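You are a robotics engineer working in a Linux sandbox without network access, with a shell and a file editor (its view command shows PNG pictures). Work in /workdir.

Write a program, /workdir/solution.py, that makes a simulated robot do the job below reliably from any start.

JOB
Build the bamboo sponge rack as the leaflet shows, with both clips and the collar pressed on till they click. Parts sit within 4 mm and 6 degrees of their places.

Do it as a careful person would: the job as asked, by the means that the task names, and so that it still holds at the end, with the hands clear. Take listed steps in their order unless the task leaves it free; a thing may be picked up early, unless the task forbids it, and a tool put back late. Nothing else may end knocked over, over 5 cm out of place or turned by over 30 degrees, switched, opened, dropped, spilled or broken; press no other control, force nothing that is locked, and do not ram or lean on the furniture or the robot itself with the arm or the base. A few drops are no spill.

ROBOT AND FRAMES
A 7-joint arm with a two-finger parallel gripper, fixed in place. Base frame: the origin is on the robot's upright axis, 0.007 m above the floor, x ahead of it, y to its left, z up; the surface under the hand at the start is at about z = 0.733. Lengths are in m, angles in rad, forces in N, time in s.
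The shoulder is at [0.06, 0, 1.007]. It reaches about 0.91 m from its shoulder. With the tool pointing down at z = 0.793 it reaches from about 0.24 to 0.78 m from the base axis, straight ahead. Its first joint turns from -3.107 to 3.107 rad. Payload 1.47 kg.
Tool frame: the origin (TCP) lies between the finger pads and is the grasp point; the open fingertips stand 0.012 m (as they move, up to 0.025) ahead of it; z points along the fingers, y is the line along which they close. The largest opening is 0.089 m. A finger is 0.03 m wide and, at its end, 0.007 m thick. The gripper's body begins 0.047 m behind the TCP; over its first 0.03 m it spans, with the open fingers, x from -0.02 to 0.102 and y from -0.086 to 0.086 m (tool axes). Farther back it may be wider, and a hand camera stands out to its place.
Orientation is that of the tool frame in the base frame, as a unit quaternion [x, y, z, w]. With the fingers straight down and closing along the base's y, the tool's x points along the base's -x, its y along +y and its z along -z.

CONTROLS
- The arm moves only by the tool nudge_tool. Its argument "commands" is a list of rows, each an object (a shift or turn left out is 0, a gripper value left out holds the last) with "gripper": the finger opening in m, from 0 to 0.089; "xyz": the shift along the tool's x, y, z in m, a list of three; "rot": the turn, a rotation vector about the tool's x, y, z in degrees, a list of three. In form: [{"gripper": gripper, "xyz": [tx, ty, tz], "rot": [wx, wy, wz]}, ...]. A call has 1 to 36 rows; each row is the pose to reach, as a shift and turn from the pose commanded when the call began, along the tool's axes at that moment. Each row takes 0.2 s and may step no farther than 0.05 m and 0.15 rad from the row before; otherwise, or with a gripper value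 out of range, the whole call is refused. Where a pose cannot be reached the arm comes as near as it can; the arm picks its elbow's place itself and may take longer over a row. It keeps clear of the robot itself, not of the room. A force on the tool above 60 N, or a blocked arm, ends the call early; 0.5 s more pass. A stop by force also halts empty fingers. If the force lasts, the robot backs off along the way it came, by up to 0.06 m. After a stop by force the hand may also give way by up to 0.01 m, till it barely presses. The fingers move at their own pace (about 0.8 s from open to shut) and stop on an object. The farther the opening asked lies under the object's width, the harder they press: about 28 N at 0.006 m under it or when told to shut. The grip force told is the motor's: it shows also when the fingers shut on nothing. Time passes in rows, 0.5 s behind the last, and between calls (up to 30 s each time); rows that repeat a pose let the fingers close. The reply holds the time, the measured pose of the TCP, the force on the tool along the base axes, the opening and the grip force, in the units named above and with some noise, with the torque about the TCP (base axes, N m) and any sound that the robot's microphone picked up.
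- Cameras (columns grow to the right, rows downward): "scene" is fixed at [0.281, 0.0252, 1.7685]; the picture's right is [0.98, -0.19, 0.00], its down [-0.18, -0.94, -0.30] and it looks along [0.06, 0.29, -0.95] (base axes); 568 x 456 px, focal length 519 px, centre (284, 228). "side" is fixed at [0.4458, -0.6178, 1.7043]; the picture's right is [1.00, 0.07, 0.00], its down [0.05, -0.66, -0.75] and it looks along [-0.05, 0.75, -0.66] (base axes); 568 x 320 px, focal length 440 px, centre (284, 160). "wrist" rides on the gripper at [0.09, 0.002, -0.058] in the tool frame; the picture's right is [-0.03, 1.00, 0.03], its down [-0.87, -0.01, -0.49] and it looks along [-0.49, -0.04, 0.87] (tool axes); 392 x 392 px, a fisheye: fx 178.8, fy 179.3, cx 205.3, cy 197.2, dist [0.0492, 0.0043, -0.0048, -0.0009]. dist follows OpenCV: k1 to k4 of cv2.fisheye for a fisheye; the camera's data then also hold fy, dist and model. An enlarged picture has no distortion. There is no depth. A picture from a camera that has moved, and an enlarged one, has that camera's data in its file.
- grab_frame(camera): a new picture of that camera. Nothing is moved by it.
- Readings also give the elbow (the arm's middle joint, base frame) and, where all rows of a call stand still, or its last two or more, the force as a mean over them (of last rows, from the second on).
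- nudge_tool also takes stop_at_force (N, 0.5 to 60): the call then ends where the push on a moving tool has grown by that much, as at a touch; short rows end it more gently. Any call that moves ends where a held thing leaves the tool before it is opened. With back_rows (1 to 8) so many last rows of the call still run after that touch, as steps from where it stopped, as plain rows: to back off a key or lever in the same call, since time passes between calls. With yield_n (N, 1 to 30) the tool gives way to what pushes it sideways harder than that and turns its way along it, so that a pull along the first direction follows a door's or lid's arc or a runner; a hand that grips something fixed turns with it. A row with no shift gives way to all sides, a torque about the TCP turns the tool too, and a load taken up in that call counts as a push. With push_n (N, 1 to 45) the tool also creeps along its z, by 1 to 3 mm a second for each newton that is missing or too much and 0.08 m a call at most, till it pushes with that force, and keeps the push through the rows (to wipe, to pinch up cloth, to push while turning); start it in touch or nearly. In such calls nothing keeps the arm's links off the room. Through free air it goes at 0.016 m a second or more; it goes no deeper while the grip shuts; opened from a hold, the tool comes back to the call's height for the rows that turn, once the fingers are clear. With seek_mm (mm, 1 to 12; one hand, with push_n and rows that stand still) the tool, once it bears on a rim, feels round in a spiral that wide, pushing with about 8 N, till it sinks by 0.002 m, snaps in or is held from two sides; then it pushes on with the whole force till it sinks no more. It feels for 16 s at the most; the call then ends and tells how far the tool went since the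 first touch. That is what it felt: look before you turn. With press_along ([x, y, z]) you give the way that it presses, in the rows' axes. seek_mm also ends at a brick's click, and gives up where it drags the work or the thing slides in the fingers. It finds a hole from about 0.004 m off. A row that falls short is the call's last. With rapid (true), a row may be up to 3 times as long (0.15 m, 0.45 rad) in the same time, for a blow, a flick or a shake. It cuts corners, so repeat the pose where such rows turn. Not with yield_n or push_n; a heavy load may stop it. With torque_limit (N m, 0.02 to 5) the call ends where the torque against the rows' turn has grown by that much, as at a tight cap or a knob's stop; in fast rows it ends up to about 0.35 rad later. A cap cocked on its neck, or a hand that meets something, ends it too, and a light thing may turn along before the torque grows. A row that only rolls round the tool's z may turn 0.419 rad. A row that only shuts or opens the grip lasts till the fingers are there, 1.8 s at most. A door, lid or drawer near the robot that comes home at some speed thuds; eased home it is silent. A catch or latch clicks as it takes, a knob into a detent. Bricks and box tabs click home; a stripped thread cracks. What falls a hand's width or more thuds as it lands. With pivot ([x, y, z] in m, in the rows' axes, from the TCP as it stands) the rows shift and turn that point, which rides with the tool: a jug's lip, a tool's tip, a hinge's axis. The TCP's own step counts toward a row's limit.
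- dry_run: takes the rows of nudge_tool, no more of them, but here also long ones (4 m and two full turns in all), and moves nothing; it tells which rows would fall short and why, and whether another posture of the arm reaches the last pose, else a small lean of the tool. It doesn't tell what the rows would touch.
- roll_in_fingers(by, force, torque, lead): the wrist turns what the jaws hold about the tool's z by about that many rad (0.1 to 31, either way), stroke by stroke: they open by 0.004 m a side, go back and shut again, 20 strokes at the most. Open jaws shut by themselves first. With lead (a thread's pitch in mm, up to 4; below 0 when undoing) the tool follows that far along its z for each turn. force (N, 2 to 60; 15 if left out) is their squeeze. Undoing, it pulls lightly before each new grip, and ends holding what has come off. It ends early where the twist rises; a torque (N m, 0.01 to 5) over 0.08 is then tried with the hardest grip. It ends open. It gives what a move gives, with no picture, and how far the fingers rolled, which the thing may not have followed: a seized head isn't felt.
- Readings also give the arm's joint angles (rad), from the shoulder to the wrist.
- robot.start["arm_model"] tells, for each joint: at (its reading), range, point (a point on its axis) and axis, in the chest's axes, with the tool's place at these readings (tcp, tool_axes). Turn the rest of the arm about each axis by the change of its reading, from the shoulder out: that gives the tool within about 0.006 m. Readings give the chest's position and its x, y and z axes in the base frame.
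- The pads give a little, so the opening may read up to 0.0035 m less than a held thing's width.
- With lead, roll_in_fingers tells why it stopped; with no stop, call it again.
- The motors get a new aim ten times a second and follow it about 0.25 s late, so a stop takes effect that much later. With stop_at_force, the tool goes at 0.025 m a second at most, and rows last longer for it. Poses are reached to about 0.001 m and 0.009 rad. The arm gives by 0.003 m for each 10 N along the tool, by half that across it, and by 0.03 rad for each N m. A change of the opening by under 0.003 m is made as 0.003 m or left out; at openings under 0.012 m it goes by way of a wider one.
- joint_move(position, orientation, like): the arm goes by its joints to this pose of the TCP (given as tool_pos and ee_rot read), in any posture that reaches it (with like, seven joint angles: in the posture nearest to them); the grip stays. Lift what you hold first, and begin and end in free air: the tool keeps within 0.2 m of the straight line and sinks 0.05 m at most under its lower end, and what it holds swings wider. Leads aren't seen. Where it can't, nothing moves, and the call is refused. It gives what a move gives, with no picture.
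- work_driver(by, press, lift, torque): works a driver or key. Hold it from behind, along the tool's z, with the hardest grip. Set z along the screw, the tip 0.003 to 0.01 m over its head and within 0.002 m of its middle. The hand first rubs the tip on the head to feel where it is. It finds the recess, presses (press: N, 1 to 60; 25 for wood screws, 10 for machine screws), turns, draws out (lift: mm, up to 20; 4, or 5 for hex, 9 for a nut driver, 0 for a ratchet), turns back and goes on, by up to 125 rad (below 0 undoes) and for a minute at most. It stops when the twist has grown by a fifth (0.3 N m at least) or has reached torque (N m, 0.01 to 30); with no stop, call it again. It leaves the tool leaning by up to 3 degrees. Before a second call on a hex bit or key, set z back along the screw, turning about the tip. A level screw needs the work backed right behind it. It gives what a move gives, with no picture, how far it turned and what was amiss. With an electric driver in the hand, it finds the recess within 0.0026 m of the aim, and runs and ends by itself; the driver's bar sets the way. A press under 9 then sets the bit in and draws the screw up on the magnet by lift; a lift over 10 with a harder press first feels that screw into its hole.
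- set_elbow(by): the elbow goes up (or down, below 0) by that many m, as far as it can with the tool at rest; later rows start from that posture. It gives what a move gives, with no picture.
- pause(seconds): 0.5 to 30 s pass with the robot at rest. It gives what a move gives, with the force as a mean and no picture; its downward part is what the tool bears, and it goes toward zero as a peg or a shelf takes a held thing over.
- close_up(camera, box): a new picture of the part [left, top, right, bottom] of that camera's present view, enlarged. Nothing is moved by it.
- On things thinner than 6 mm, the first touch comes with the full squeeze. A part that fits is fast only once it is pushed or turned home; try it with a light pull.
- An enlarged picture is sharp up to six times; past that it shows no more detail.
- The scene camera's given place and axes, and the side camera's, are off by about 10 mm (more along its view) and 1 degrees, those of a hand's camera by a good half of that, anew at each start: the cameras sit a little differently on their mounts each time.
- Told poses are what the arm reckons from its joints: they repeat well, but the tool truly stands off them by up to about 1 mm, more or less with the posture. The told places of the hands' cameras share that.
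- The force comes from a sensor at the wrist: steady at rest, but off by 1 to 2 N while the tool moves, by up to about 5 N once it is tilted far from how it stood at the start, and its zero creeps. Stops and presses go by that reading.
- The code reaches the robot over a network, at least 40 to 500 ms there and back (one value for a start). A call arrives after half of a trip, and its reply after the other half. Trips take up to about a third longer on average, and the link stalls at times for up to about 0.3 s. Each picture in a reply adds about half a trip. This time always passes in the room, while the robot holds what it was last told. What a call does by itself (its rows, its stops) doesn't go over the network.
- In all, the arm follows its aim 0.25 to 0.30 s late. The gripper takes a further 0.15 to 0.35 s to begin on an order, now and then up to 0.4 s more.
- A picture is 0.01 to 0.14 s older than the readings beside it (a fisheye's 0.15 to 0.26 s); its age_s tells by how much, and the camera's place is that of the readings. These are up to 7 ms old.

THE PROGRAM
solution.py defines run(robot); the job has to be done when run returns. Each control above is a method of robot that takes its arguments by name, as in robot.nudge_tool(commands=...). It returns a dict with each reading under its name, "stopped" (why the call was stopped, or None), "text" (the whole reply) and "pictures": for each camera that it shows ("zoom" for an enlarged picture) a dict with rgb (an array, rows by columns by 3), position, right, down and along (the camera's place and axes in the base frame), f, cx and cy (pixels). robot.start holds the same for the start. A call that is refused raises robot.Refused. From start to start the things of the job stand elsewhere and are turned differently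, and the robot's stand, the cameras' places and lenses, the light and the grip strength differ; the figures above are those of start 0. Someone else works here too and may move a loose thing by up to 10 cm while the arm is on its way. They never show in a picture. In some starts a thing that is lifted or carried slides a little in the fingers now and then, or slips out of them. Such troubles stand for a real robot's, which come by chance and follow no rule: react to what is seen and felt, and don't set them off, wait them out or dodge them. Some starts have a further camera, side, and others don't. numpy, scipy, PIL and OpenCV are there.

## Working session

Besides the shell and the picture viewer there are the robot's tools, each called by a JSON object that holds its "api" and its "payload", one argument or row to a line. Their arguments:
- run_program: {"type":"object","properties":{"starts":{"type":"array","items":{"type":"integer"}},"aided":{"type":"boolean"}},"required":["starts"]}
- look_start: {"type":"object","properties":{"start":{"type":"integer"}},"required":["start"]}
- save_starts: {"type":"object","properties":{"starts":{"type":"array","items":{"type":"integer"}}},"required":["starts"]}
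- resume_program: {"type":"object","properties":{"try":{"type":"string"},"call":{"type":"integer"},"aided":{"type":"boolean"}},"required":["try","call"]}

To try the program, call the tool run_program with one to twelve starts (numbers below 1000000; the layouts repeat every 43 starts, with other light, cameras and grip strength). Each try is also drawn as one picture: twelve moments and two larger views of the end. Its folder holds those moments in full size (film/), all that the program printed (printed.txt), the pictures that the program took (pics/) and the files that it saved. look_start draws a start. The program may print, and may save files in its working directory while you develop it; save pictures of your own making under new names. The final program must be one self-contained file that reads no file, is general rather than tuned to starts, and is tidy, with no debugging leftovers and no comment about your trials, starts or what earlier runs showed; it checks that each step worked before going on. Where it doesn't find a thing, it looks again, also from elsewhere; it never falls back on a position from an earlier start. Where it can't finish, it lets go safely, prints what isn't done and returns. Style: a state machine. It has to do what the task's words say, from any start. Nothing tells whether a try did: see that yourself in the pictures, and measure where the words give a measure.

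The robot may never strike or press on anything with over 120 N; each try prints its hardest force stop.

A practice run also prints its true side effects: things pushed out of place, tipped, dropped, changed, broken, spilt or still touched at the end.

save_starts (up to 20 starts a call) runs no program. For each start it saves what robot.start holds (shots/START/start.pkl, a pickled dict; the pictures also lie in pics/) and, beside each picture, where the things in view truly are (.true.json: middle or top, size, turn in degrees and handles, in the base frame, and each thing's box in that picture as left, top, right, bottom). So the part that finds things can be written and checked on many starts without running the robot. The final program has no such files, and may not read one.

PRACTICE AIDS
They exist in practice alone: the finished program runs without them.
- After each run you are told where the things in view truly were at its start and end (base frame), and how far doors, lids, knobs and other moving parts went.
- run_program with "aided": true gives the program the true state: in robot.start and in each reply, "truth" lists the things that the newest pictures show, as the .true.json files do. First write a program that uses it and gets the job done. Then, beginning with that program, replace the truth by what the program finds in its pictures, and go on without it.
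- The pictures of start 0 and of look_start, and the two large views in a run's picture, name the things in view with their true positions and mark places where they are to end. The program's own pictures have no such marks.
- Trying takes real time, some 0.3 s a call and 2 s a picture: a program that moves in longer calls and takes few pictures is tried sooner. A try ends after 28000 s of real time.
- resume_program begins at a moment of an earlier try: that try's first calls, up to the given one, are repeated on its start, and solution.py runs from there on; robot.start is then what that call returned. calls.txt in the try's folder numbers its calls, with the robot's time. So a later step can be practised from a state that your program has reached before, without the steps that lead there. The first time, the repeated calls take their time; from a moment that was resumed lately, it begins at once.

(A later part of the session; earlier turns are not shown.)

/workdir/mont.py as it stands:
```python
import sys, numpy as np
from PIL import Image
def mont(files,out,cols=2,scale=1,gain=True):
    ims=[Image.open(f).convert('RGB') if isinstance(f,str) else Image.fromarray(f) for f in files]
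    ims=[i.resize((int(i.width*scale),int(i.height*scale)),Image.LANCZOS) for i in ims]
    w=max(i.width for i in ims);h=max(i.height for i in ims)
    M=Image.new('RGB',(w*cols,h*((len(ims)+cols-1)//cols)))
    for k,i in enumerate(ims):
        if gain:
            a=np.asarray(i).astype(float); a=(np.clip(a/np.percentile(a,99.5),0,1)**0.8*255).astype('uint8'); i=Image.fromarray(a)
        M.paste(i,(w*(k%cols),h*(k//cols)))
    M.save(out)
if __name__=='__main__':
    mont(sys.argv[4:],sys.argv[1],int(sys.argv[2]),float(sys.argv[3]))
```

View /tmp/a.png

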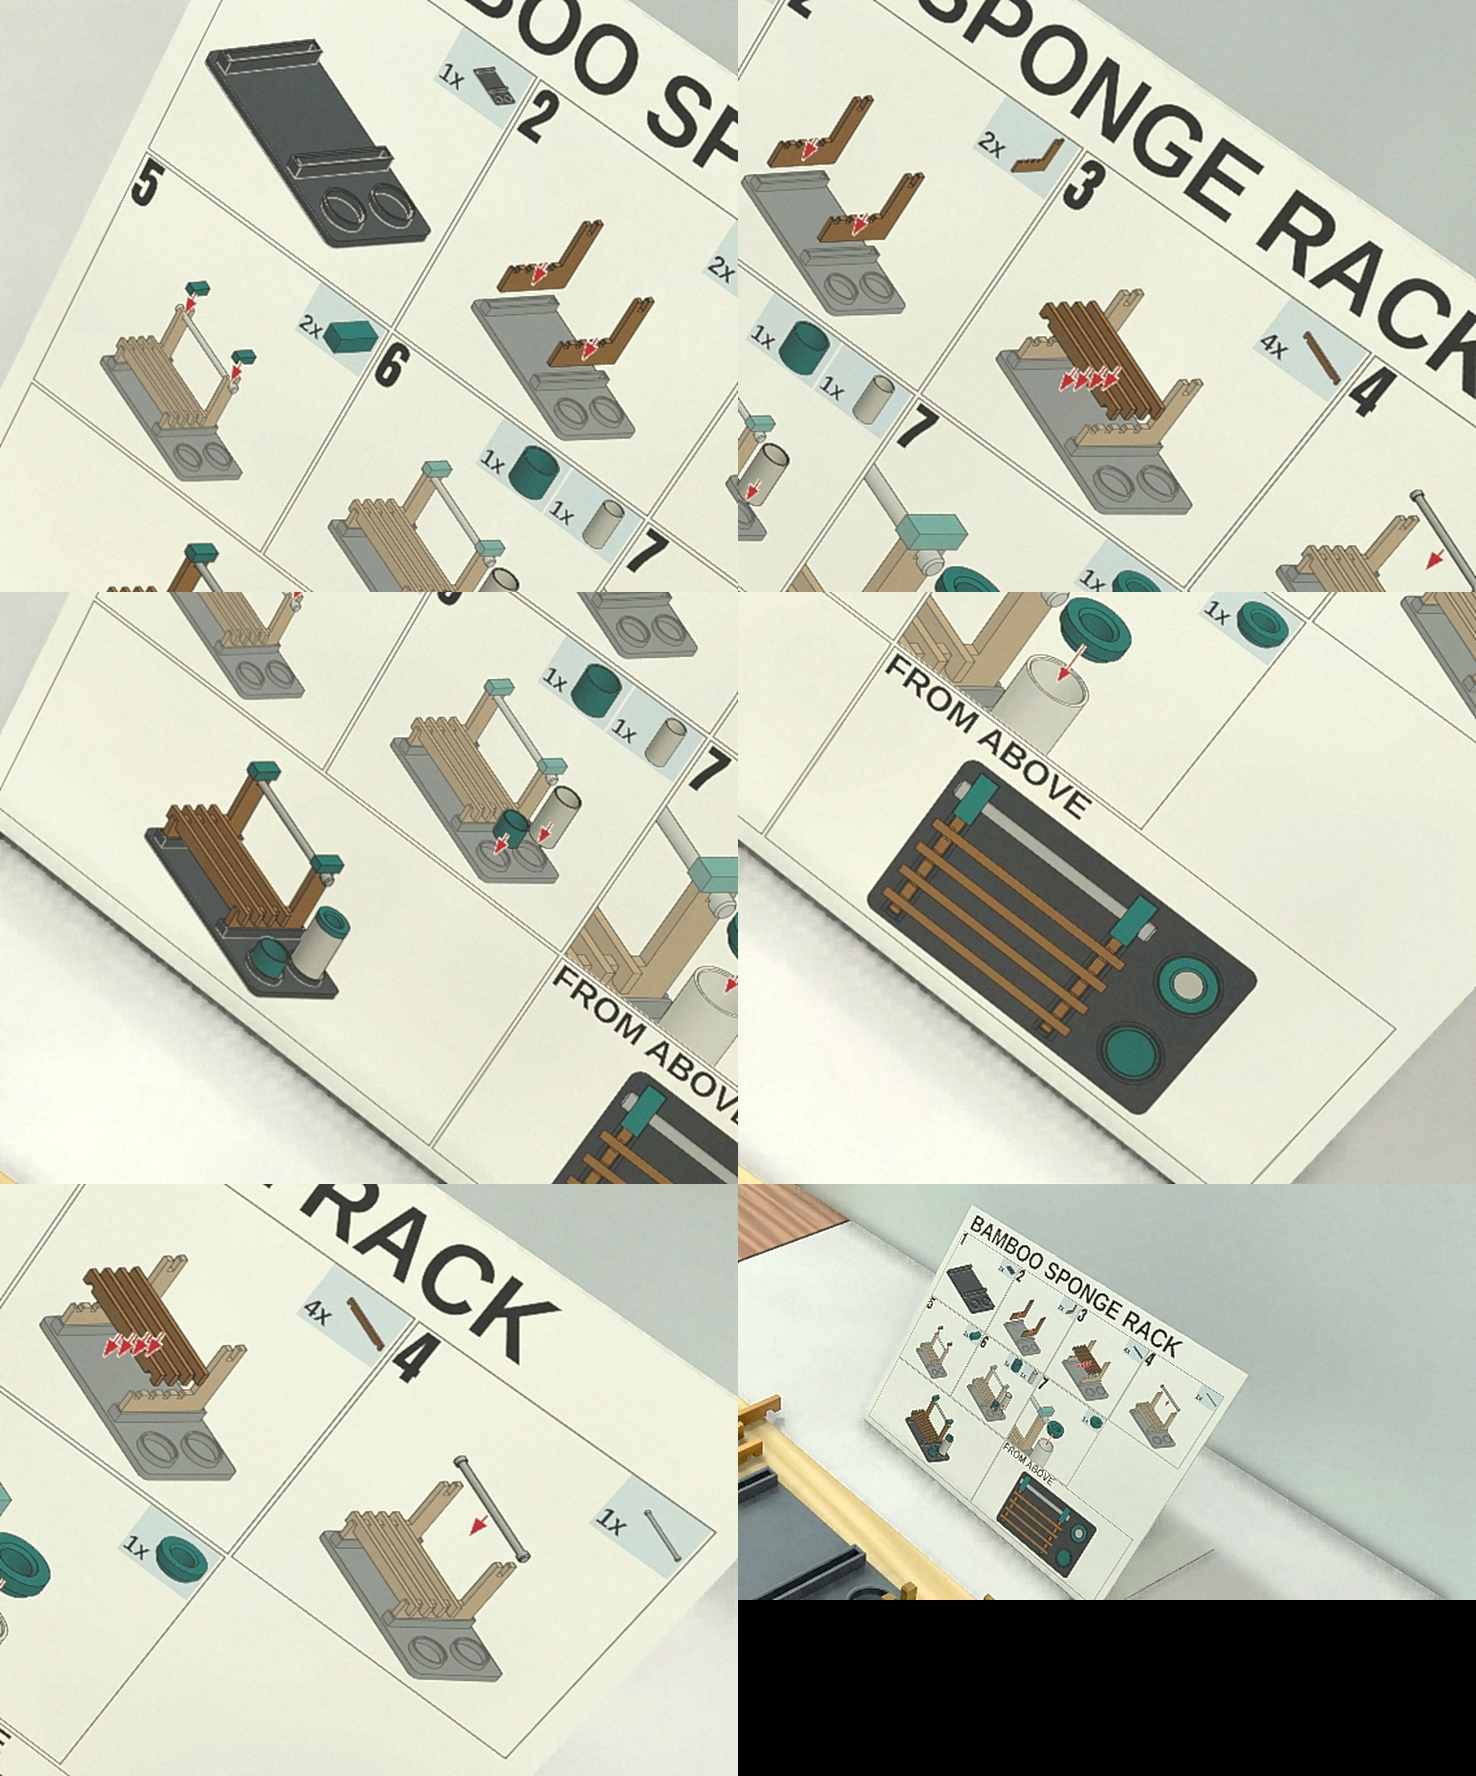

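View /tmp/b.png

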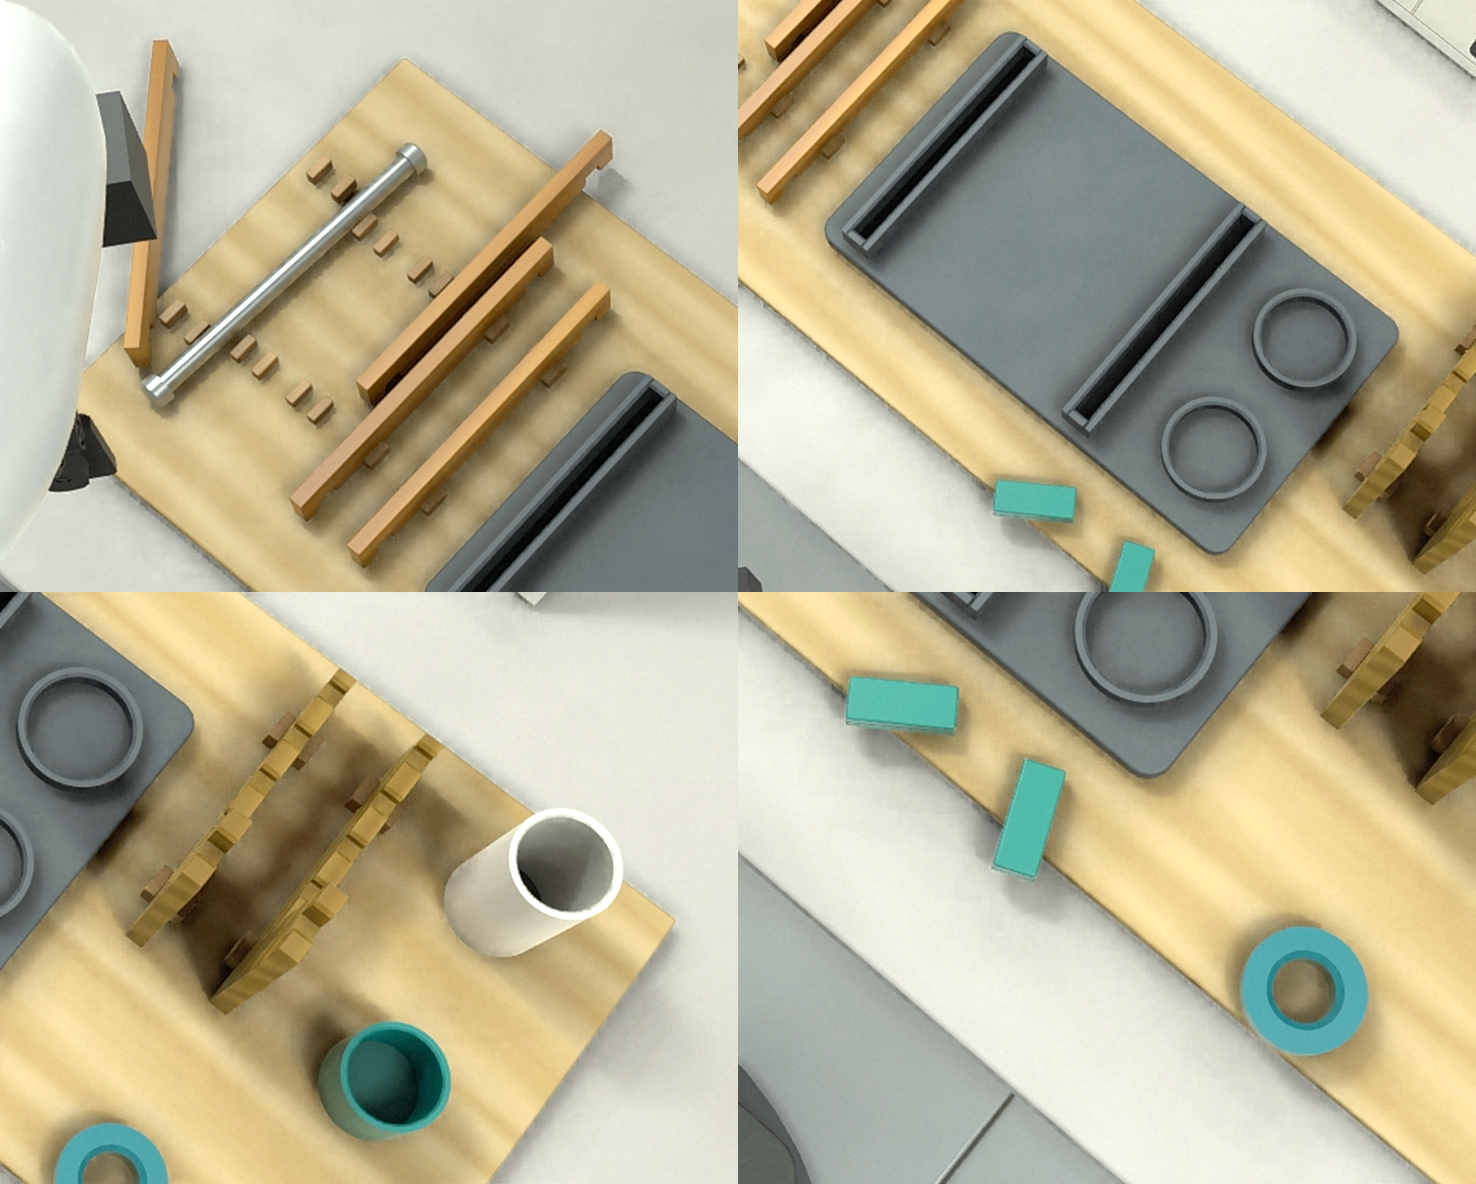

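View /tmp/c.png

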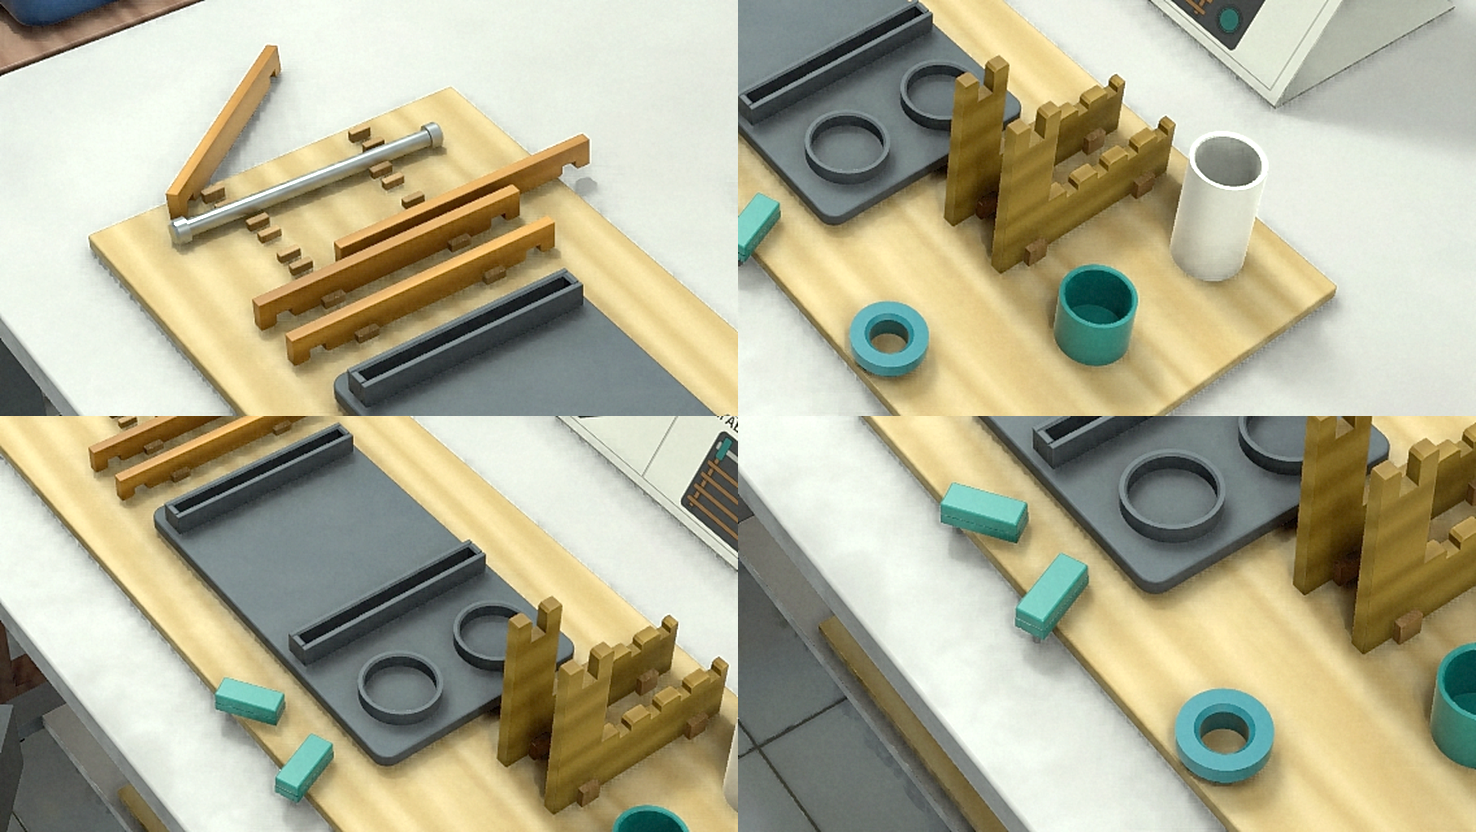

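```bash
cd /workdir; python3 - <<'E'
import pickle,json,numpy as np
from mont import mont
S=[pickle.load(open(f'shots/{i}/start.pkl','rb')) for i in range(20)]
mont([s['pictures']['scene']['rgb'] for s in S[1:10]],'/tmp/a.png',3,1)
mont([s['pictures']['scene']['rgb'] for s in S[10:19]],'/tmp/b.png',3,1)
for i,s in enumerate(S):
    T={}
    for c in s['pictures']:
        for t in json.load(open(f'shots/{i}/pics/000_{c}.true.json'))['things']:
            T[(t['name'],tuple(t['centre']))]=t
    T=list(T.values())
    b=[t for t in T if t['name']=='rack parts board'][0]
    a=np.radians(b['yaw']);R=np.array([[np.cos(a),np.sin(a)],[-np.sin(a),np.cos(a)]])
    print(i,list(s['pictures']),s['tool_pos'],s['ee_rot'],'scene',s['pictures']['scene']['position'],s['pictures']['scene']['f'],s['pictures']['scene']['rgb'].shape,'board',b['centre'],b['yaw'],b['size'])
    if i<6:
      for t in T:
        if t is b: continue
        print('    ',t['name'],np.round(R@(np.array(t['centre'][:2])-b['centre'][:2]),3),round(t['foot_top_z'][0]-b['foot_top_z'][0],3),round(t['foot_top_z'][1]-b['foot_top_z'][0],3),(t['yaw']-b['yaw']+180)%360-180,t['tilt'],t['size'])
E
```

```text
0 ['scene', 'wrist', 'side'] [0.1369, 0.3996, 1.0917] [0.0, 1.0, 0.0, 0.0] scene [0.281  0.0252 1.7685] 519.1 (456, 568, 3) board [0.403, 0.346, 0.747] -51.0 [0.76, 0.292, 0.027]
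     end panel [0.19  0.051] 0.012 0.148 -180.0 0 [0.01, 0.152, 0.136]
     end panel [0.239 0.05 ] 0.012 0.148 -180.0 0 [0.01, 0.152, 0.136]
     slat [-0.19  -0.001] 0.012 0.033 -90.0 0 [0.201, 0.009, 0.021]
     slat [-0.231 -0.001] 0.012 0.033 -90.0 0 [0.201, 0.009, 0.021]
     slat [-0.251  0.07 ] 0.012 0.033 -90.0 0 [0.201, 0.009, 0.021]
     slat [-0.42  -0.019] 0.0 0.036 131.0 6 [0.201, 0.009, 0.021]
     cloth rail [-0.332 -0.003] 0.011 0.03 -92.0 5 [0.205, 0.018, 0.018]
     brush holder [0.31  0.098] 0.012 0.104 -64.0 0 [0.049, 0.049, 0.093]
     scourer holder [ 0.314 -0.009] 0.012 0.053 -139.0 0 [0.049, 0.049, 0.041]
     rail clip [ 0.121 -0.139] 0.012 0.027 -157.0 0 [0.018, 0.046, 0.016]
     rail clip [ 0.051 -0.137] 0.012 0.027 -55.0 0 [0.018, 0.046, 0.016]
     brush collar [ 0.248 -0.121] 0.012 0.029 -14.0 0 [0.05, 0.048, 0.018]
     rack base [ 0.    -0.009] 0.012 0.043 0.0 0 [0.302, 0.175, 0.031]
1 ['scene', 'wrist', 'side'] [0.5235, 0.027, 0.9906] [0.001, 1.0, 0.0, 0.0] scene [0.2408 0.2219 1.7983] 529.3 (456, 568, 3) board [0.446, 0.314, 0.748] -50.0 [0.753, 0.29, 0.027]
     end panel [0.188 0.048] 0.012 0.147 -180.0 0 [0.01, 0.151, 0.135]
     end panel [0.236 0.048] 0.012 0.147 -180.0 0 [0.01, 0.151, 0.135]
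     slat [-0.189  0.001] 0.012 0.033 -90.0 0 [0.199, 0.009, 0.021]
     slat [-0.076  0.121] 0.012 0.033 -178.0 0 [0.199, 0.009, 0.021]
     slat [-0.27   0.001] 0.012 0.033 68.0 0 [0.199, 0.009, 0.021]
     slat [-0.409 -0.042] 0.0 0.021 -105.0 0 [0.199, 0.009, 0.021]
     cloth rail [-0.351  0.001] 0.01 0.03 -90.0 9 [0.203, 0.017, 0.017]
     brush holder [0.309 0.116] 0.012 0.103 108.0 0 [0.048, 0.048, 0.092]
     scourer holder [0.346 0.023] 0.012 0.052 130.0 0 [0.048, 0.048, 0.041]
     rail clip [0.092 0.115] 0.012 0.027 -10.0 0 [0.018, 0.045, 0.015]
     rail clip [ 0.253 -0.08 ] 0.012 0.027 -141.0 0 [0.018, 0.045, 0.015]
     brush collar [ 0.322 -0.094] 0.012 0.029 173.0 0 [0.049, 0.048, 0.017]
     rack base [ 0.    -0.009] 0.012 0.042 0.0 0 [0.299, 0.174, 0.031]Traceback (most recent call last):
  File "<stdin>", line 12, in <module>
IndexError: list index out of range
```

View /tmp/a.png

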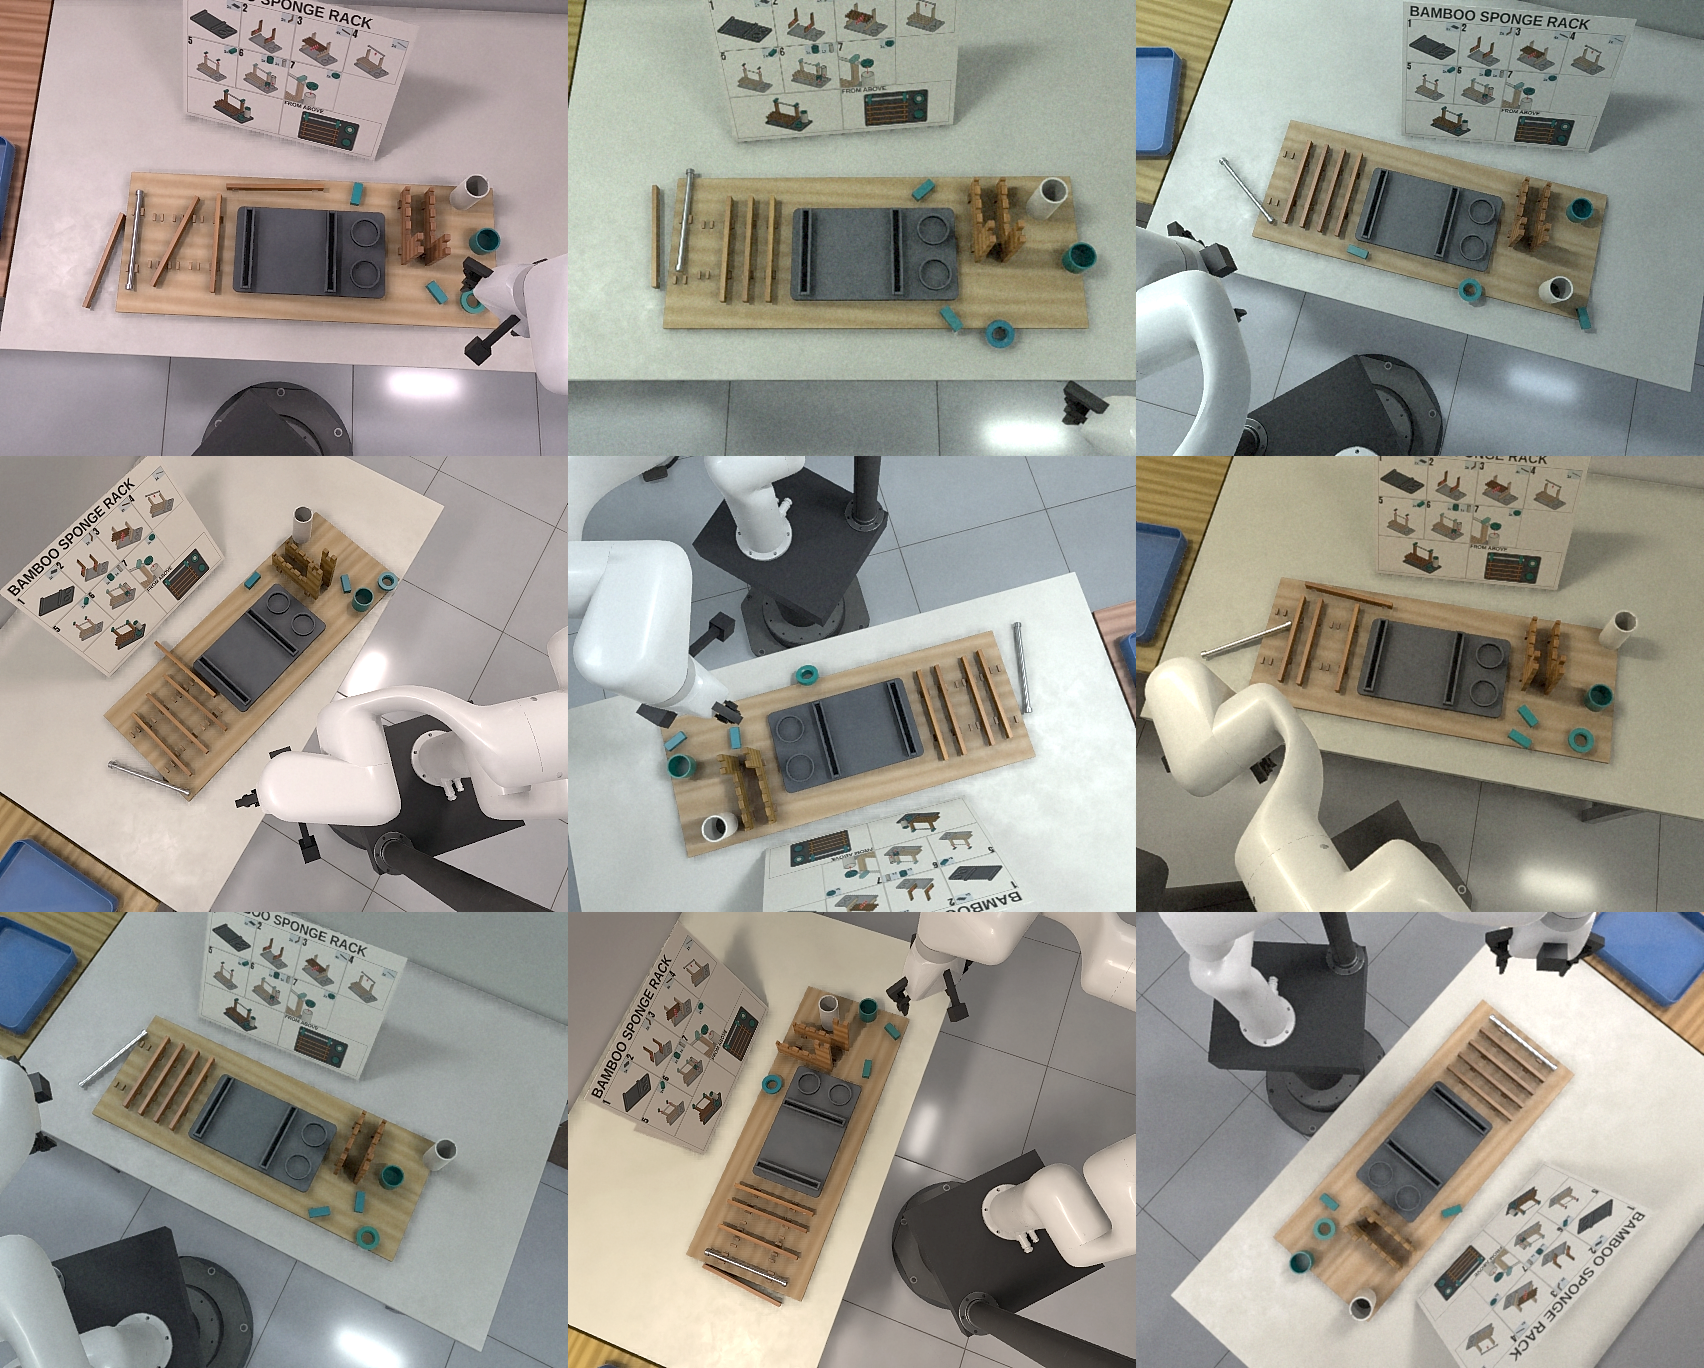

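View /tmp/b.png

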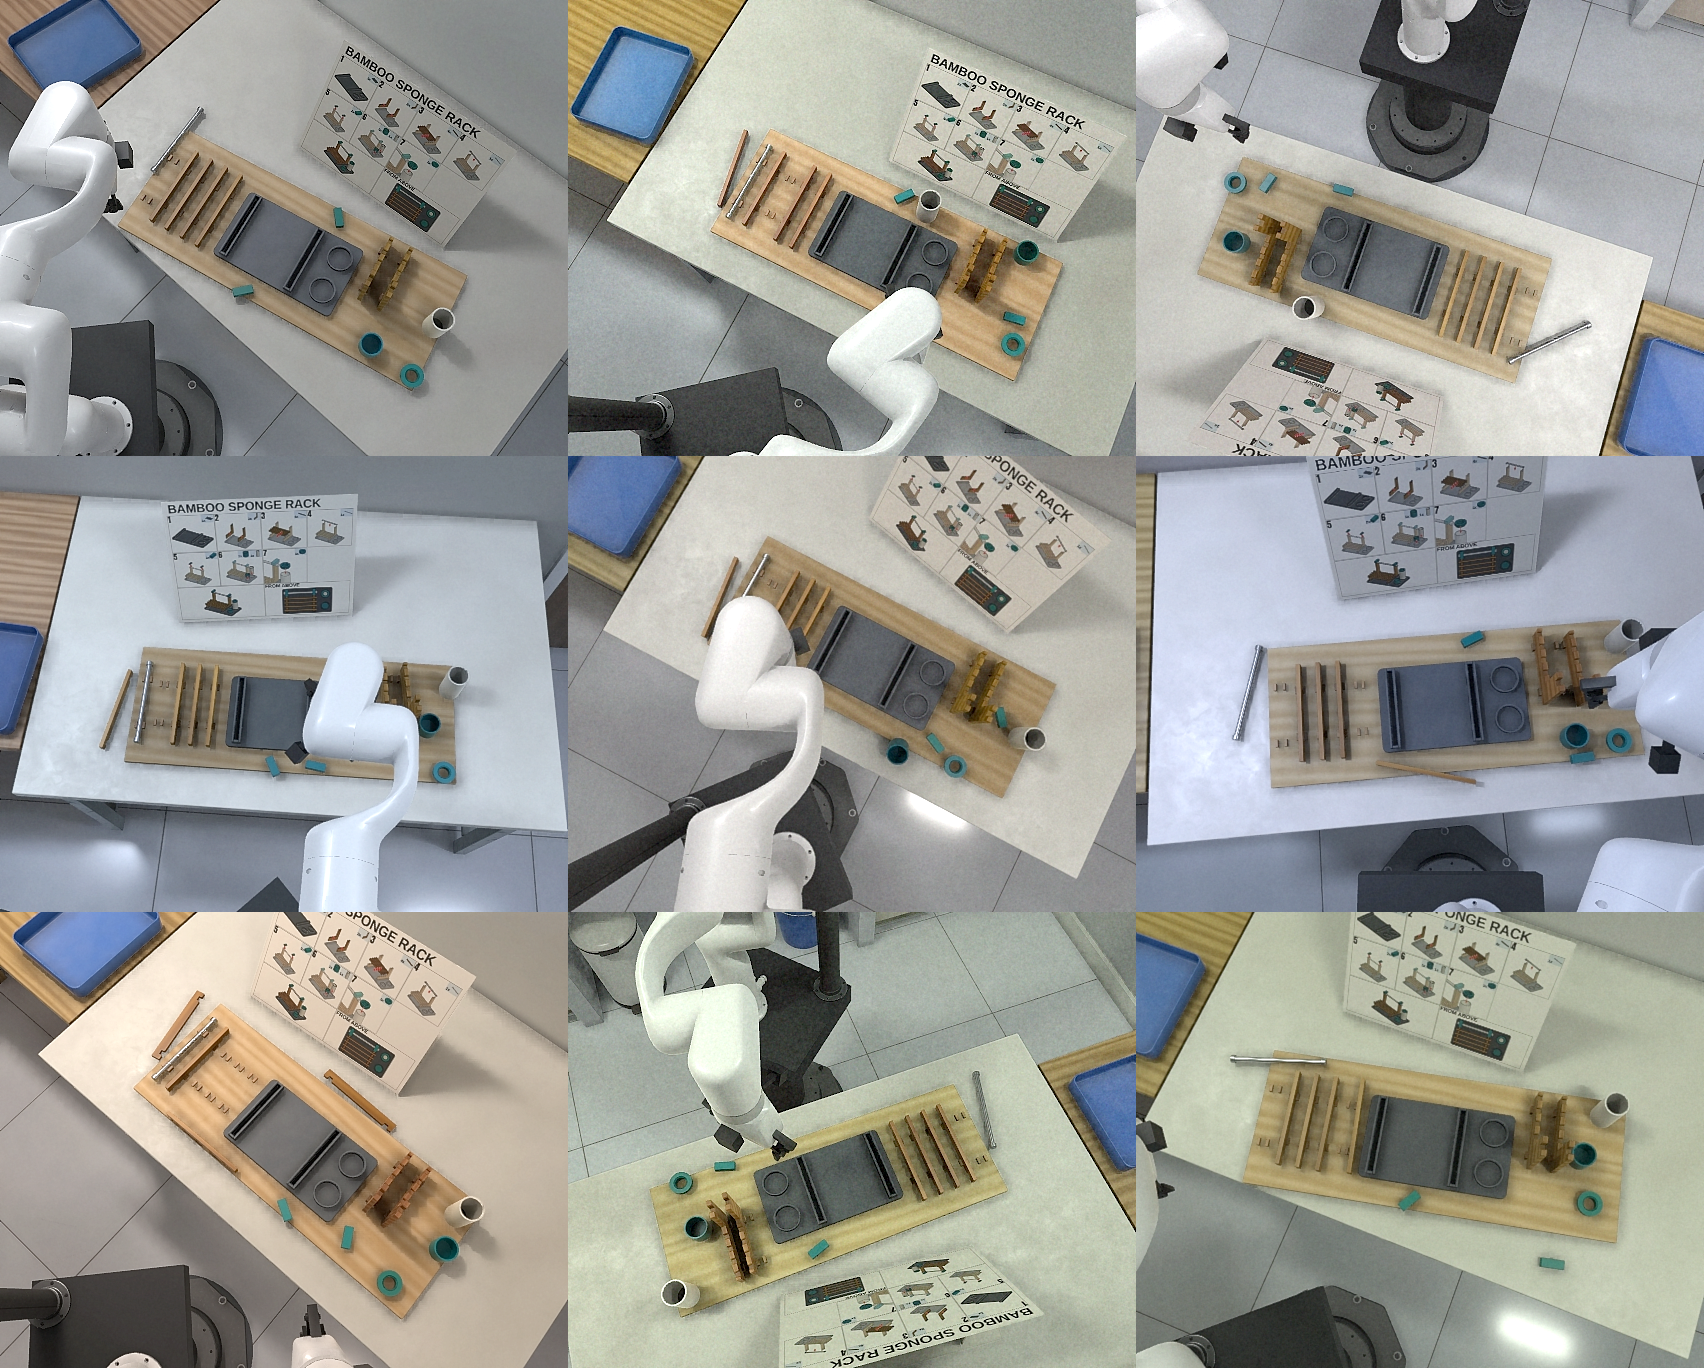

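```bash
cd /workdir; cat > tab.py <<'E'
import pickle,json,numpy as np,sys
def truth(i):
    s=pickle.load(open(f'shots/{i}/start.pkl','rb'))
    T={}
    for c in s['pictures']:
        for t in json.load(open(f'shots/{i}/pics/000_{c}.true.json'))['things']:
            T[(t['name'],tuple(t.get('centre',t.get('top',[]))))]=t
    return s,list(T.values())
if __name__=='__main__':
  for i in map(int,sys.argv[1:]):
    s,T=truth(i)
    b=[t for t in T if t['name']=='rack base'][0]
    a=np.radians(b['yaw']);R=np.array([[np.cos(a),np.sin(a)],[-np.sin(a),np.cos(a)]])
    print(i,len(s['pictures']),np.round(s['tool_pos'],2),np.round(s['ee_rot'],1),'cam',np.round(s['pictures']['scene']['position'],2),'base',b['centre'],b['yaw'],b['size'],'shoulder',np.round(R@(np.array([.06,0])-b['centre'][:2]),2))
    o='   '
    for t in T:
        if t is b or t['name']=='rack parts board': continue
        if 'centre' not in t: print(t); continue
        p=np.round(1000*R@(np.array(t['centre'][:2])-b['centre'][:2])).astype(int)
        o+=f" {t['name'].split()[-1][:4] if 'holder' not in t['name'] else t['name'][:4]}({p[0]},{p[1]},z{round(1000*(t['foot_top_z'][0]-b['foot_top_z'][0]))}..{round(1000*(t['foot_top_z'][1]-b['foot_top_z'][0]))},{int((t['yaw']-b['yaw']+180)%360-180)}"+(f",T{t['tilt']}" if t['tilt'] and 'cloth' not in t['name'] else '')+")"
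    print(o)
E
python3 tab.py $(seq 0 19)
```

```text
0 3 [0.14 0.4  1.09] [0. 1. 0. 0.] cam [0.28 0.03 1.77] base [0.396, 0.34, 0.76] -51.0 [0.302, 0.175, 0.031] shoulder [ 0.05 -0.48]
    pane(190,60,z0..136,-180) pane(238,59,z0..136,-180) slat(-190,8,z0..21,-90) slat(-231,8,z0..21,-90) slat(-251,80,z0..21,-90) slat(-421,-9,z-12..24,131,T6) rail(-332,6,z-1..18,-92) brus(309,107,z0..92,-64) scou(314,0,z0..41,-139) clip(121,-130,z0..15,-157) clip(51,-128,z0..15,-55) coll(248,-112,z0..17,-14)
1 3 [0.52 0.03 0.99] [0. 1. 0. 0.] cam [0.24 0.22 1.8 ] base [0.439, 0.308, 0.761] -50.0 [0.299, 0.174, 0.031] shoulder [-0.01 -0.49]
    pane(188,58,z0..135,-180) pane(236,58,z0..135,-180) slat(-189,10,z0..21,-90) slat(-76,130,z0..21,-178) slat(-270,10,z0..21,68) slat(-409,-33,z-12..9,-105) rail(-352,10,z-2..18,-90) brus(309,126,z0..91,108) scou(346,32,z0..40,130) clip(92,124,z0..15,-10) clip(253,-71,z0..15,-141) coll(322,-85,z0..17,173)Traceback (most recent call last):
  File "/workdir/tab.py", line 12, in <module>
    b=[t for t in T if t['name']=='rack base'][0]
      ~~~~~~~~~~~~~~~~~~~~~~~~~~~~~~~~~~~~~~~~^^^
IndexError: list index out of range
```

```bash
cd /workdir; head -c 2500 shots/2/pics/000_scene.true.json; echo; cat shots/*/pics/000_scene.true.json | grep -o '"name": "[^"]*"' | sort | uniq -c
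```

```text
{"time_s": 0.0, "things": [{"name": "end panel", "centre": [0.616, 0.335, 0.813], "size": [0.009, 0.146, 0.131], "yaw": 131.0, "tilt": 0, "foot_top_z": [0.748, 0.879], "box": [402, 177, 428, 263]}, {"name": "end panel", "centre": [0.647, 0.3, 0.813], "size": [0.009, 0.146, 0.131], "yaw": 131.0, "tilt": 0, "foot_top_z": [0.748, 0.879], "box": [427, 177, 458, 263]}, {"name": "slat", "centre": [0.342, 0.579, 0.758], "size": [0.192, 0.008, 0.021], "yaw": -139.0, "tilt": 0, "foot_top_z": [0.748, 0.769], "box": [197, 195, 208, 303]}, {"name": "slat", "centre": [0.316, 0.609, 0.758], "size": [0.192, 0.008, 0.021], "yaw": -139.0, "tilt": 0, "foot_top_z": [0.748, 0.769], "box": [174, 195, 187, 303]}, {"name": "slat", "centre": [0.291, 0.639, 0.758], "size": [0.192, 0.008, 0.021], "yaw": -139.0, "tilt": 0, "foot_top_z": [0.748, 0.769], "box": [151, 196, 166, 303]}, {"name": "slat", "centre": [0.224, 0.756, 0.747], "size": [0.192, 0.008, 0.021], "yaw": 47.0, "tilt": 0, "foot_top_z": [0.737, 0.757], "box": [83, 185, 92, 289]}, {"name": "cloth rail", "centre": [0.281, 0.735, 0.755], "size": [0.196, 0.017, 0.017], "yaw": 40.0, "tilt": 9, "foot_top_z": [0.744, 0.766], "box": [107, 168, 127, 273]}, {"name": "brush holder", "centre": [0.715, 0.266, 0.792], "size": [0.047, 0.047, 0.089], "yaw": 180.0, "tilt": 0, "foot_top_z": [0.748, 0.837], "box": [458, 177, 500, 220]}, {"name": "scourer holder", "centre": [0.676, 0.16, 0.768], "size": [0.047, 0.047, 0.039], "yaw": 45.0, "tilt": 0, "foot_top_z": [0.748, 0.787], "box": [494, 242, 529, 274]}, {"name": "rail clip", "centre": [0.605, 0.445, 0.756], "size": [0.018, 0.044, 0.015], "yaw": -97.0, "tilt": 0, "foot_top_z": [0.748, 0.763], "box": [343, 179, 367, 202]}, {"name": "rail clip", "centre": [0.453, 0.261, 0.756], "size": [0.018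, 0.044, 0.015], "yaw": 167.0, "tilt": 0, "foot_top_z": [0.748, 0.763], "box": [371, 305, 396, 333]}, {"name": "brush collar", "centre": [0.487, 0.186, 0.753], "size": [0.048, 0.046, 0.017], "yaw": -18.0, "tilt": 27, "foot_top_z": [0.73, 0.775], "box": [417, 319, 447, 348]}]}
     20 "name": "brush collar"
     20 "name": "brush holder"
     20 "name": "cloth rail"
     40 "name": "end panel"
     14 "name": "rack base"
      1 "name": "rack leaflet"
     11 "name": "rack parts board"
     40 "name": "rail clip"
     20 "name": "scourer holder"
     80 "name": "slat"
```

```bash
cd /workdir; python3 - <<'E'
import re
s=open('tab.py').read()
s=s.replace("b=[t for t in T if t['name']=='rack base'][0]","b=base_of(T)")
s=s.replace("if __name__","""def base_of(T):
    B=[t for t in T if t['name']=='rack base']
    if B: return B[0]
    p=[t for t in T if t['name']=='end panel'][0]; k=p['size'][1]/.152
    a=np.radians(p['yaw']+180);R=np.array([[np.cos(a),-np.sin(a)],[np.sin(a),np.cos(a)]])
    c=np.array(p['centre'][:2])-R@np.array([.190,.0595])*k
    return dict(name='guess',centre=list(np.round([c[0],c[1],p['foot_top_z'][0]+.015],3).tolist()),yaw=(p['yaw']+360)%360-180,size=['guess',round(k,3)],foot_top_z=p['foot_top_z'])
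if __name__""")
open('tab.py','w').write(s)
E
python3 tab.py $(seq 2 19); grep -h -o '{"name": "rack leaflet[^}]*}' shots/*/pics/*.true.json
```

```text
2 3 [0.39 0.05 1.08] [0. 1. 0. 0.] cam [0.22 0.26 1.75] base [0.453, 0.435, 0.763] -49.0 ['guess', 0.961] shoulder [ 0.07 -0.58]
    pane(182,57,z0..131,-180) pane(229,58,z0..131,-180) slat(-182,11,z0..21,-90) slat(-221,11,z0..21,-90) slat(-260,12,z0..21,-90) slat(-392,38,z-11..9,96) rail(-339,67,z-4..18,89) brus(299,87,z0..89,-131) scou(354,-12,z0..39,94) clip(92,121,z0..15,-48) clip(131,-114,z0..15,-144) coll(210,-138,z-18..27,31,T27)
3 3 [0.09 0.38 1.1 ] [0. 1. 0. 0.] cam [0.31 0.19 1.81] base [0.438, 0.389, 0.765] -43.0 ['guess', 0.954] shoulder [-0.01 -0.54]
    pane(181,57,z0..131,-180) pane(228,57,z0..131,-180) slat(-183,11,z0..21,-90) slat(-222,11,z0..21,-90) slat(-261,11,z0..21,-90) slat(-300,11,z0..21,-90) rail(-406,-34,z-11..18,-35) brus(281,-89,z0..89,-151) scou(305,93,z0..40,-89) clip(-130,-106,z0..15,82) clip(357,-125,z0..15,-154) coll(119,-127,z0..17,-172)
4 3 [0.1  0.35 1.  ] [0. 1. 0. 0.] cam [0.1  0.37 1.74] base [0.44, 0.313, 0.758] -60.0 [0.298, 0.173, 0.031] shoulder [ 0.08 -0.49]
    pane(188,56,z0..135,-180) pane(237,56,z0..135,-180) slat(-165,90,z0..22,91) slat(-206,15,z0..22,-88) slat(-269,11,z0..22,-90) slat(-326,3,z0..22,-92) rail(-399,-32,z-14..21,-66) brus(295,131,z0..92,-55) scou(255,-107,z0..41,26) clip(266,-46,z0..16,142) clip(113,133,z0..16,-87) coll(340,-120,z0..18,-11)
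5 3 [0.44 0.2  1.08] [0. 1. 0. 0.] cam [0.43 0.44 1.81] base [0.357, 0.393, 0.768] -44.0 [0.294, 0.171, 0.03] shoulder [ 0.06 -0.49]
    pane(184,58,z0..133,-180) pane(232,59,z0..133,-180) slat(-185,7,z0..21,-90) slat(-225,7,z0..21,-90) slat(-287,4,z0..21,-89) slat(-325,0,z0..21,-88) rail(-407,-40,z-14..9,78) brus(280,110,z0..90,-81) scou(336,-24,z0..40,138) clip(343,-79,z0..15,-64) clip(221,-53,z0..15,173) coll(45,-142,z-18..28,-148,T28)
6 3 [0.   0.38 1.01] [0. 1. 0. 0.] cam [0.15 0.08 1.83] base [0.367, 0.417, 0.775] -40.0 [0.307, 0.178, 0.032] shoulder [ 0.03 -0.52]
    pane(192,58,z0..139,-180) pane(243,58,z0..139,-180) slat(-194,11,z0..22,-90) slat(-218,135,z0..22,175) slat(-276,12,z0..22,-90) slat(-318,12,z0..22,-90) rail(-417,-5,z-14..21,30) brus(368,132,z0..94,-130) scou(346,-14,z0..41,131) clip(197,-124,z0..16,66) clip(208,-74,z0..16,46) coll(319,-107,z0..18,54)
7 3 [0.05 0.41 1.  ] [0. 1. 0. 0.] cam [0.34 0.01 1.79] base [0.422, 0.352, 0.757] -44.0 [0.294, 0.171, 0.03] shoulder [-0.02 -0.5 ]
    pane(185,56,z0..133,-180) pane(232,56,z0..133,-180) slat(-186,10,z0..21,-90) slat(-225,10,z0..21,-90) slat(-265,10,z0..21,-90) slat(-305,10,z0..21,-90) rail(-397,6,z-11..18,69) brus(367,108,z0..90,-154) scou(296,25,z0..40,160) clip(189,-108,z0..15,125) clip(257,-50,z0..15,-163) coll(301,-113,z0..17,-31)
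8 3 [0.5  0.03 1.02] [ 0.  1. -0.  0.] cam [0.12 0.35 1.76] base [0.437, 0.339, 0.758] -46.0 [0.294, 0.171, 0.03] shoulder [-0.02 -0.51]
    pane(167,76,z0..133,178) pane(232,58,z0..133,-180) slat(-185,9,z0..21,-90) slat(-226,9,z0..21,-90) slat(-384,4,z-11..10,-95) slat(-285,6,z0..21,-91) rail(-345,10,z-1..18,-90) brus(288,57,z0..90,-30) scou(343,-26,z0..40,48) clip(317,-103,z0..15,-30) clip(197,-77,z0..15,101) coll(74,127,z0..17,179)
9 3 [0.08 0.53 1.08] [-0.  1.  0.  0.] cam [0.46 0.35 1.79] base [0.346, 0.373, 0.756] -38.0 ['guess', 0.954] shoulder [ 0.   -0.47]
    pane(182,57,z0..130,-180) pane(228,56,z0..130,-180) slat(-180,13,z0..21,-90) slat(-219,13,z0..21,-90) slat(-258,13,z0..21,-90) slat(-297,13,z0..21,-90) rail(-337,14,z-1..18,-90) brus(329,111,z0..88,79) scou(354,-43,z0..39,-64) clip(64,134,z0..15,-121) clip(223,-84,z0..15,-180) coll(273,-53,z0..17,-148)
10 3 [0.17 0.4  1.06] [0. 1. 0. 0.] cam [ 0.43 -0.07  2.09] base [0.484, 0.333, 0.758] -36.0 [0.299, 0.174, 0.031] shoulder [-0.15 -0.52]
    pane(188,59,z0..135,-180) pane(236,59,z0..135,-180) slat(-188,9,z0..21,-90) slat(-229,8,z0..21,-90) slat(-269,8,z0..21,-90) slat(-310,8,z0..21,-90) rail(-371,116,z-4..18,-92) brus(357,11,z0..92,-86) scou(255,-96,z0..41,-143) clip(59,131,z0..16,-144) clip(-43,-126,z0..16,132) coll(361,-109,z0..17,46)
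11 3 [0.41 0.18 1.05] [-0.  1.  0.  0.] cam [0.32 0.07 2.1 ] base [0.445, 0.414, 0.766] -39.0 [0.294, 0.171, 0.03] shoulder [-0.04 -0.56]
    pane(184,57,z0..132,-180) pane(231,57,z0..132,-180) slat(-185,9,z0..20,-90) slat(-224,9,z0..20,-90) slat(-399,22,z-12..9,101) slat(-304,9,z0..20,-90) rail(-345,9,z-2..18,-90) brus(51,122,z0..90,2) scou(283,129,z0..39,120) clip(-12,133,z0..15,-38) clip(318,-11,z0..15,-81) coll(336,-65,z0..17,134)
12 3 [ 0.47 -0.25  1.  ] [0. 1. 0. 0.] cam [0.62 0.18 1.83] base [0.607, 0.068, 0.758] -90.0 [0.3, 0.174, 0.031] shoulder [ 0.07 -0.55]
    pane(189,58,z0..136,-180) pane(237,58,z0..136,-180) slat(-189,9,z0..21,-90) slat(-230,9,z0..21,-90) slat(-271,9,z0..21,-90) slat(-311,9,z0..21,-90) rail(-424,44,z-12..18,-138) brus(100,137,z0..92,146) scou(309,56,z0..41,46) clip(125,-134,z0..15,93) clip(295,-94,z0..15,-14) coll(365,-71,z0..17,178)
13 3 [0.37 0.3  1.08] [0. 1. 0. 0.] cam [0.1  0.11 2.09] base [0.41, 0.463, 0.764] -44.0 [0.29, 0.168, 0.03] shoulder [ 0.07 -0.58]
    pane(204,45,z0..131,-175) pane(253,59,z0..131,-174) slat(-182,8,z0..20,-90) slat(-221,7,z0..20,-90) slat(-260,7,z0..20,-90) slat(-401,-13,z-11..9,80) rail(-340,7,z-1..18,-90) brus(354,89,z0..89,30) scou(302,-7,z0..39,85) clip(58,-115,z0..15,-99) clip(-35,-122,z0..15,27) coll(336,-109,z0..17,99)
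14 3 [0.23 0.36 1.01] [ 0.  1. -0.  0.] cam [0.28 0.22 1.81] base [0.415, 0.312, 0.771] -50.0 [0.296, 0.172, 0.031] shoulder [ 0.01 -0.47]
    pane(186,57,z0..134,-180) pane(234,57,z0..134,-180) slat(-186,10,z0..21,-90) slat(-226,11,z0..21,-90) slat(-266,11,z0..21,-90) slat(-397,-23,z-11..10,96) rail(-347,11,z-1..19,-90) brus(346,2,z0..91,171) scou(117,-148,z-16..48,45,T23) clip(184,-94,z0..16,64) clip(289,24,z0..16,-143) coll(244,-120,z0..18,8)
15 3 [ 0.43 -0.17  1.09] [-0.  1.  0.  0.] cam [0.29 0.11 1.79] base [0.484, 0.036, 0.77] -85.0 [0.289, 0.168, 0.03] shoulder [-0.   -0.43]
    pane(182,56,z0..131,-180) pane(246,48,z0..131,-177) slat(-65,-129,z0..21,-16) slat(-221,7,z0..21,-90) slat(-260,8,z0..21,-90) slat(-300,7,z0..21,-90) rail(-404,59,z-11..6,-105) brus(343,99,z0..89,130) scou(224,-85,z0..40,-11) clip(51,130,z0..15,113) clip(238,-125,z0..15,94) coll(312,-99,z0..17,3)
16 3 [0.38 0.04 1.07] [ 0.  1. -0.  0.] cam [0.35 0.14 1.77] base [0.42, 0.428, 0.765] -47.0 ['guess', 0.974] shoulder [ 0.07 -0.56]
    pane(185,58,z0..133,-180) pane(233,59,z0..133,-180) slat(-163,-125,z0..21,1) slat(26,175,z-12..-3,177,T90) slat(-407,47,z-12..-3,102,T90) slat(-305,9,z0..21,-90) rail(-344,9,z-2..18,-90) brus(334,102,z0..90,178) scou(350,25,z0..40,-22) clip(62,-120,z0..15,-120) clip(193,-79,z0..15,29) coll(310,-95,z0..17,7)
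17 3 [0.43 0.32 1.01] [ 0.  1.  0. -0.] cam [0.62 0.59 1.79] base [0.379, 0.428, 0.76] -41.0 [0.298, 0.173, 0.031] shoulder [ 0.04 -0.53]
    pane(206,52,z0..135,178) pane(236,56,z0..135,-180) slat(-187,10,z0..21,-90) slat(-228,10,z0..21,-90) slat(-269,10,z0..21,-90) slat(-308,10,z0..21,-90) rail(-416,-46,z-12..6,-105) brus(349,117,z0..91,-137) scou(290,-5,z0..40,88) clip(68,126,z0..15,108) clip(202,-124,z0..15,-107) coll(302,-119,z0..17,59) leaf(-23,304,z-12..254,-7)
18 3 [0.03 0.47 1.02] [0. 1. 0. 0.] cam [0.35 0.18 1.85] base [0.483, 0.397, 0.768] -29.0 ['guess', 1.007] shoulder [-0.18 -0.55]
    pane(191,60,z0..138,-180) pane(240,60,z0..138,-180) slat(-174,17,z0..22,-88) slat(-234,12,z0..22,-90) slat(-275,12,z0..22,-90) slat(-317,12,z0..22,-90) rail(-367,134,z-5..18,-174) brus(331,119,z0..93,18) scou(292,22,z0..41,-77) clip(-41,-120,z0..16,138) clip(258,-198,z-12..4,91) coll(318,-70,z0..18,-1)
19 3 [0.04 0.39 1.  ] [0. 1. 0. 0.] cam [0.17 0.52 1.79] base [0.444, 0.393, 0.771] -48.0 ['guess', 1.007] shoulder [ 0.04 -0.55]
    pane(191,60,z0..137,-180) pane(261,55,z0..137,-178) slat(-191,13,z0..21,-90) slat(-233,13,z0..21,-90) slat(-258,79,z0..21,-87) slat(-420,-17,z-12..10,73) rail(-357,15,z-2..19,-90) brus(317,124,z0..93,-6) scou(328,2,z0..41,178) clip(87,117,z0..15,81) clip(200,-80,z0..15,-1) coll(302,-70,z0..17,83)
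{"name": "rack leaflet", "centre": [0.561, 0.673, 0.866], "size": [0.42, 0.193, 0.265], "yaw": -48.0, "tilt": 0, "foot_top_z": [0.733, 0.999], "box": [211, 334, 476, 456]}
{"name": "rack leaflet", "centre": [0.561, 0.673, 0.866], "size": [0.42, 0.193, 0.265], "yaw": -48.0, "tilt": 0, "foot_top_z": [0.733, 0.999], "box": [122, 42, 249, 197]}
{"name": "rack leaflet", "centre": [0.561, 0.673, 0.866], "size": [0.42, 0.193, 0.265], "yaw": -48.0, "tilt": 0, "foot_top_z": [0.733, 0.999], "box": [244, 103, 413, 330]}
```

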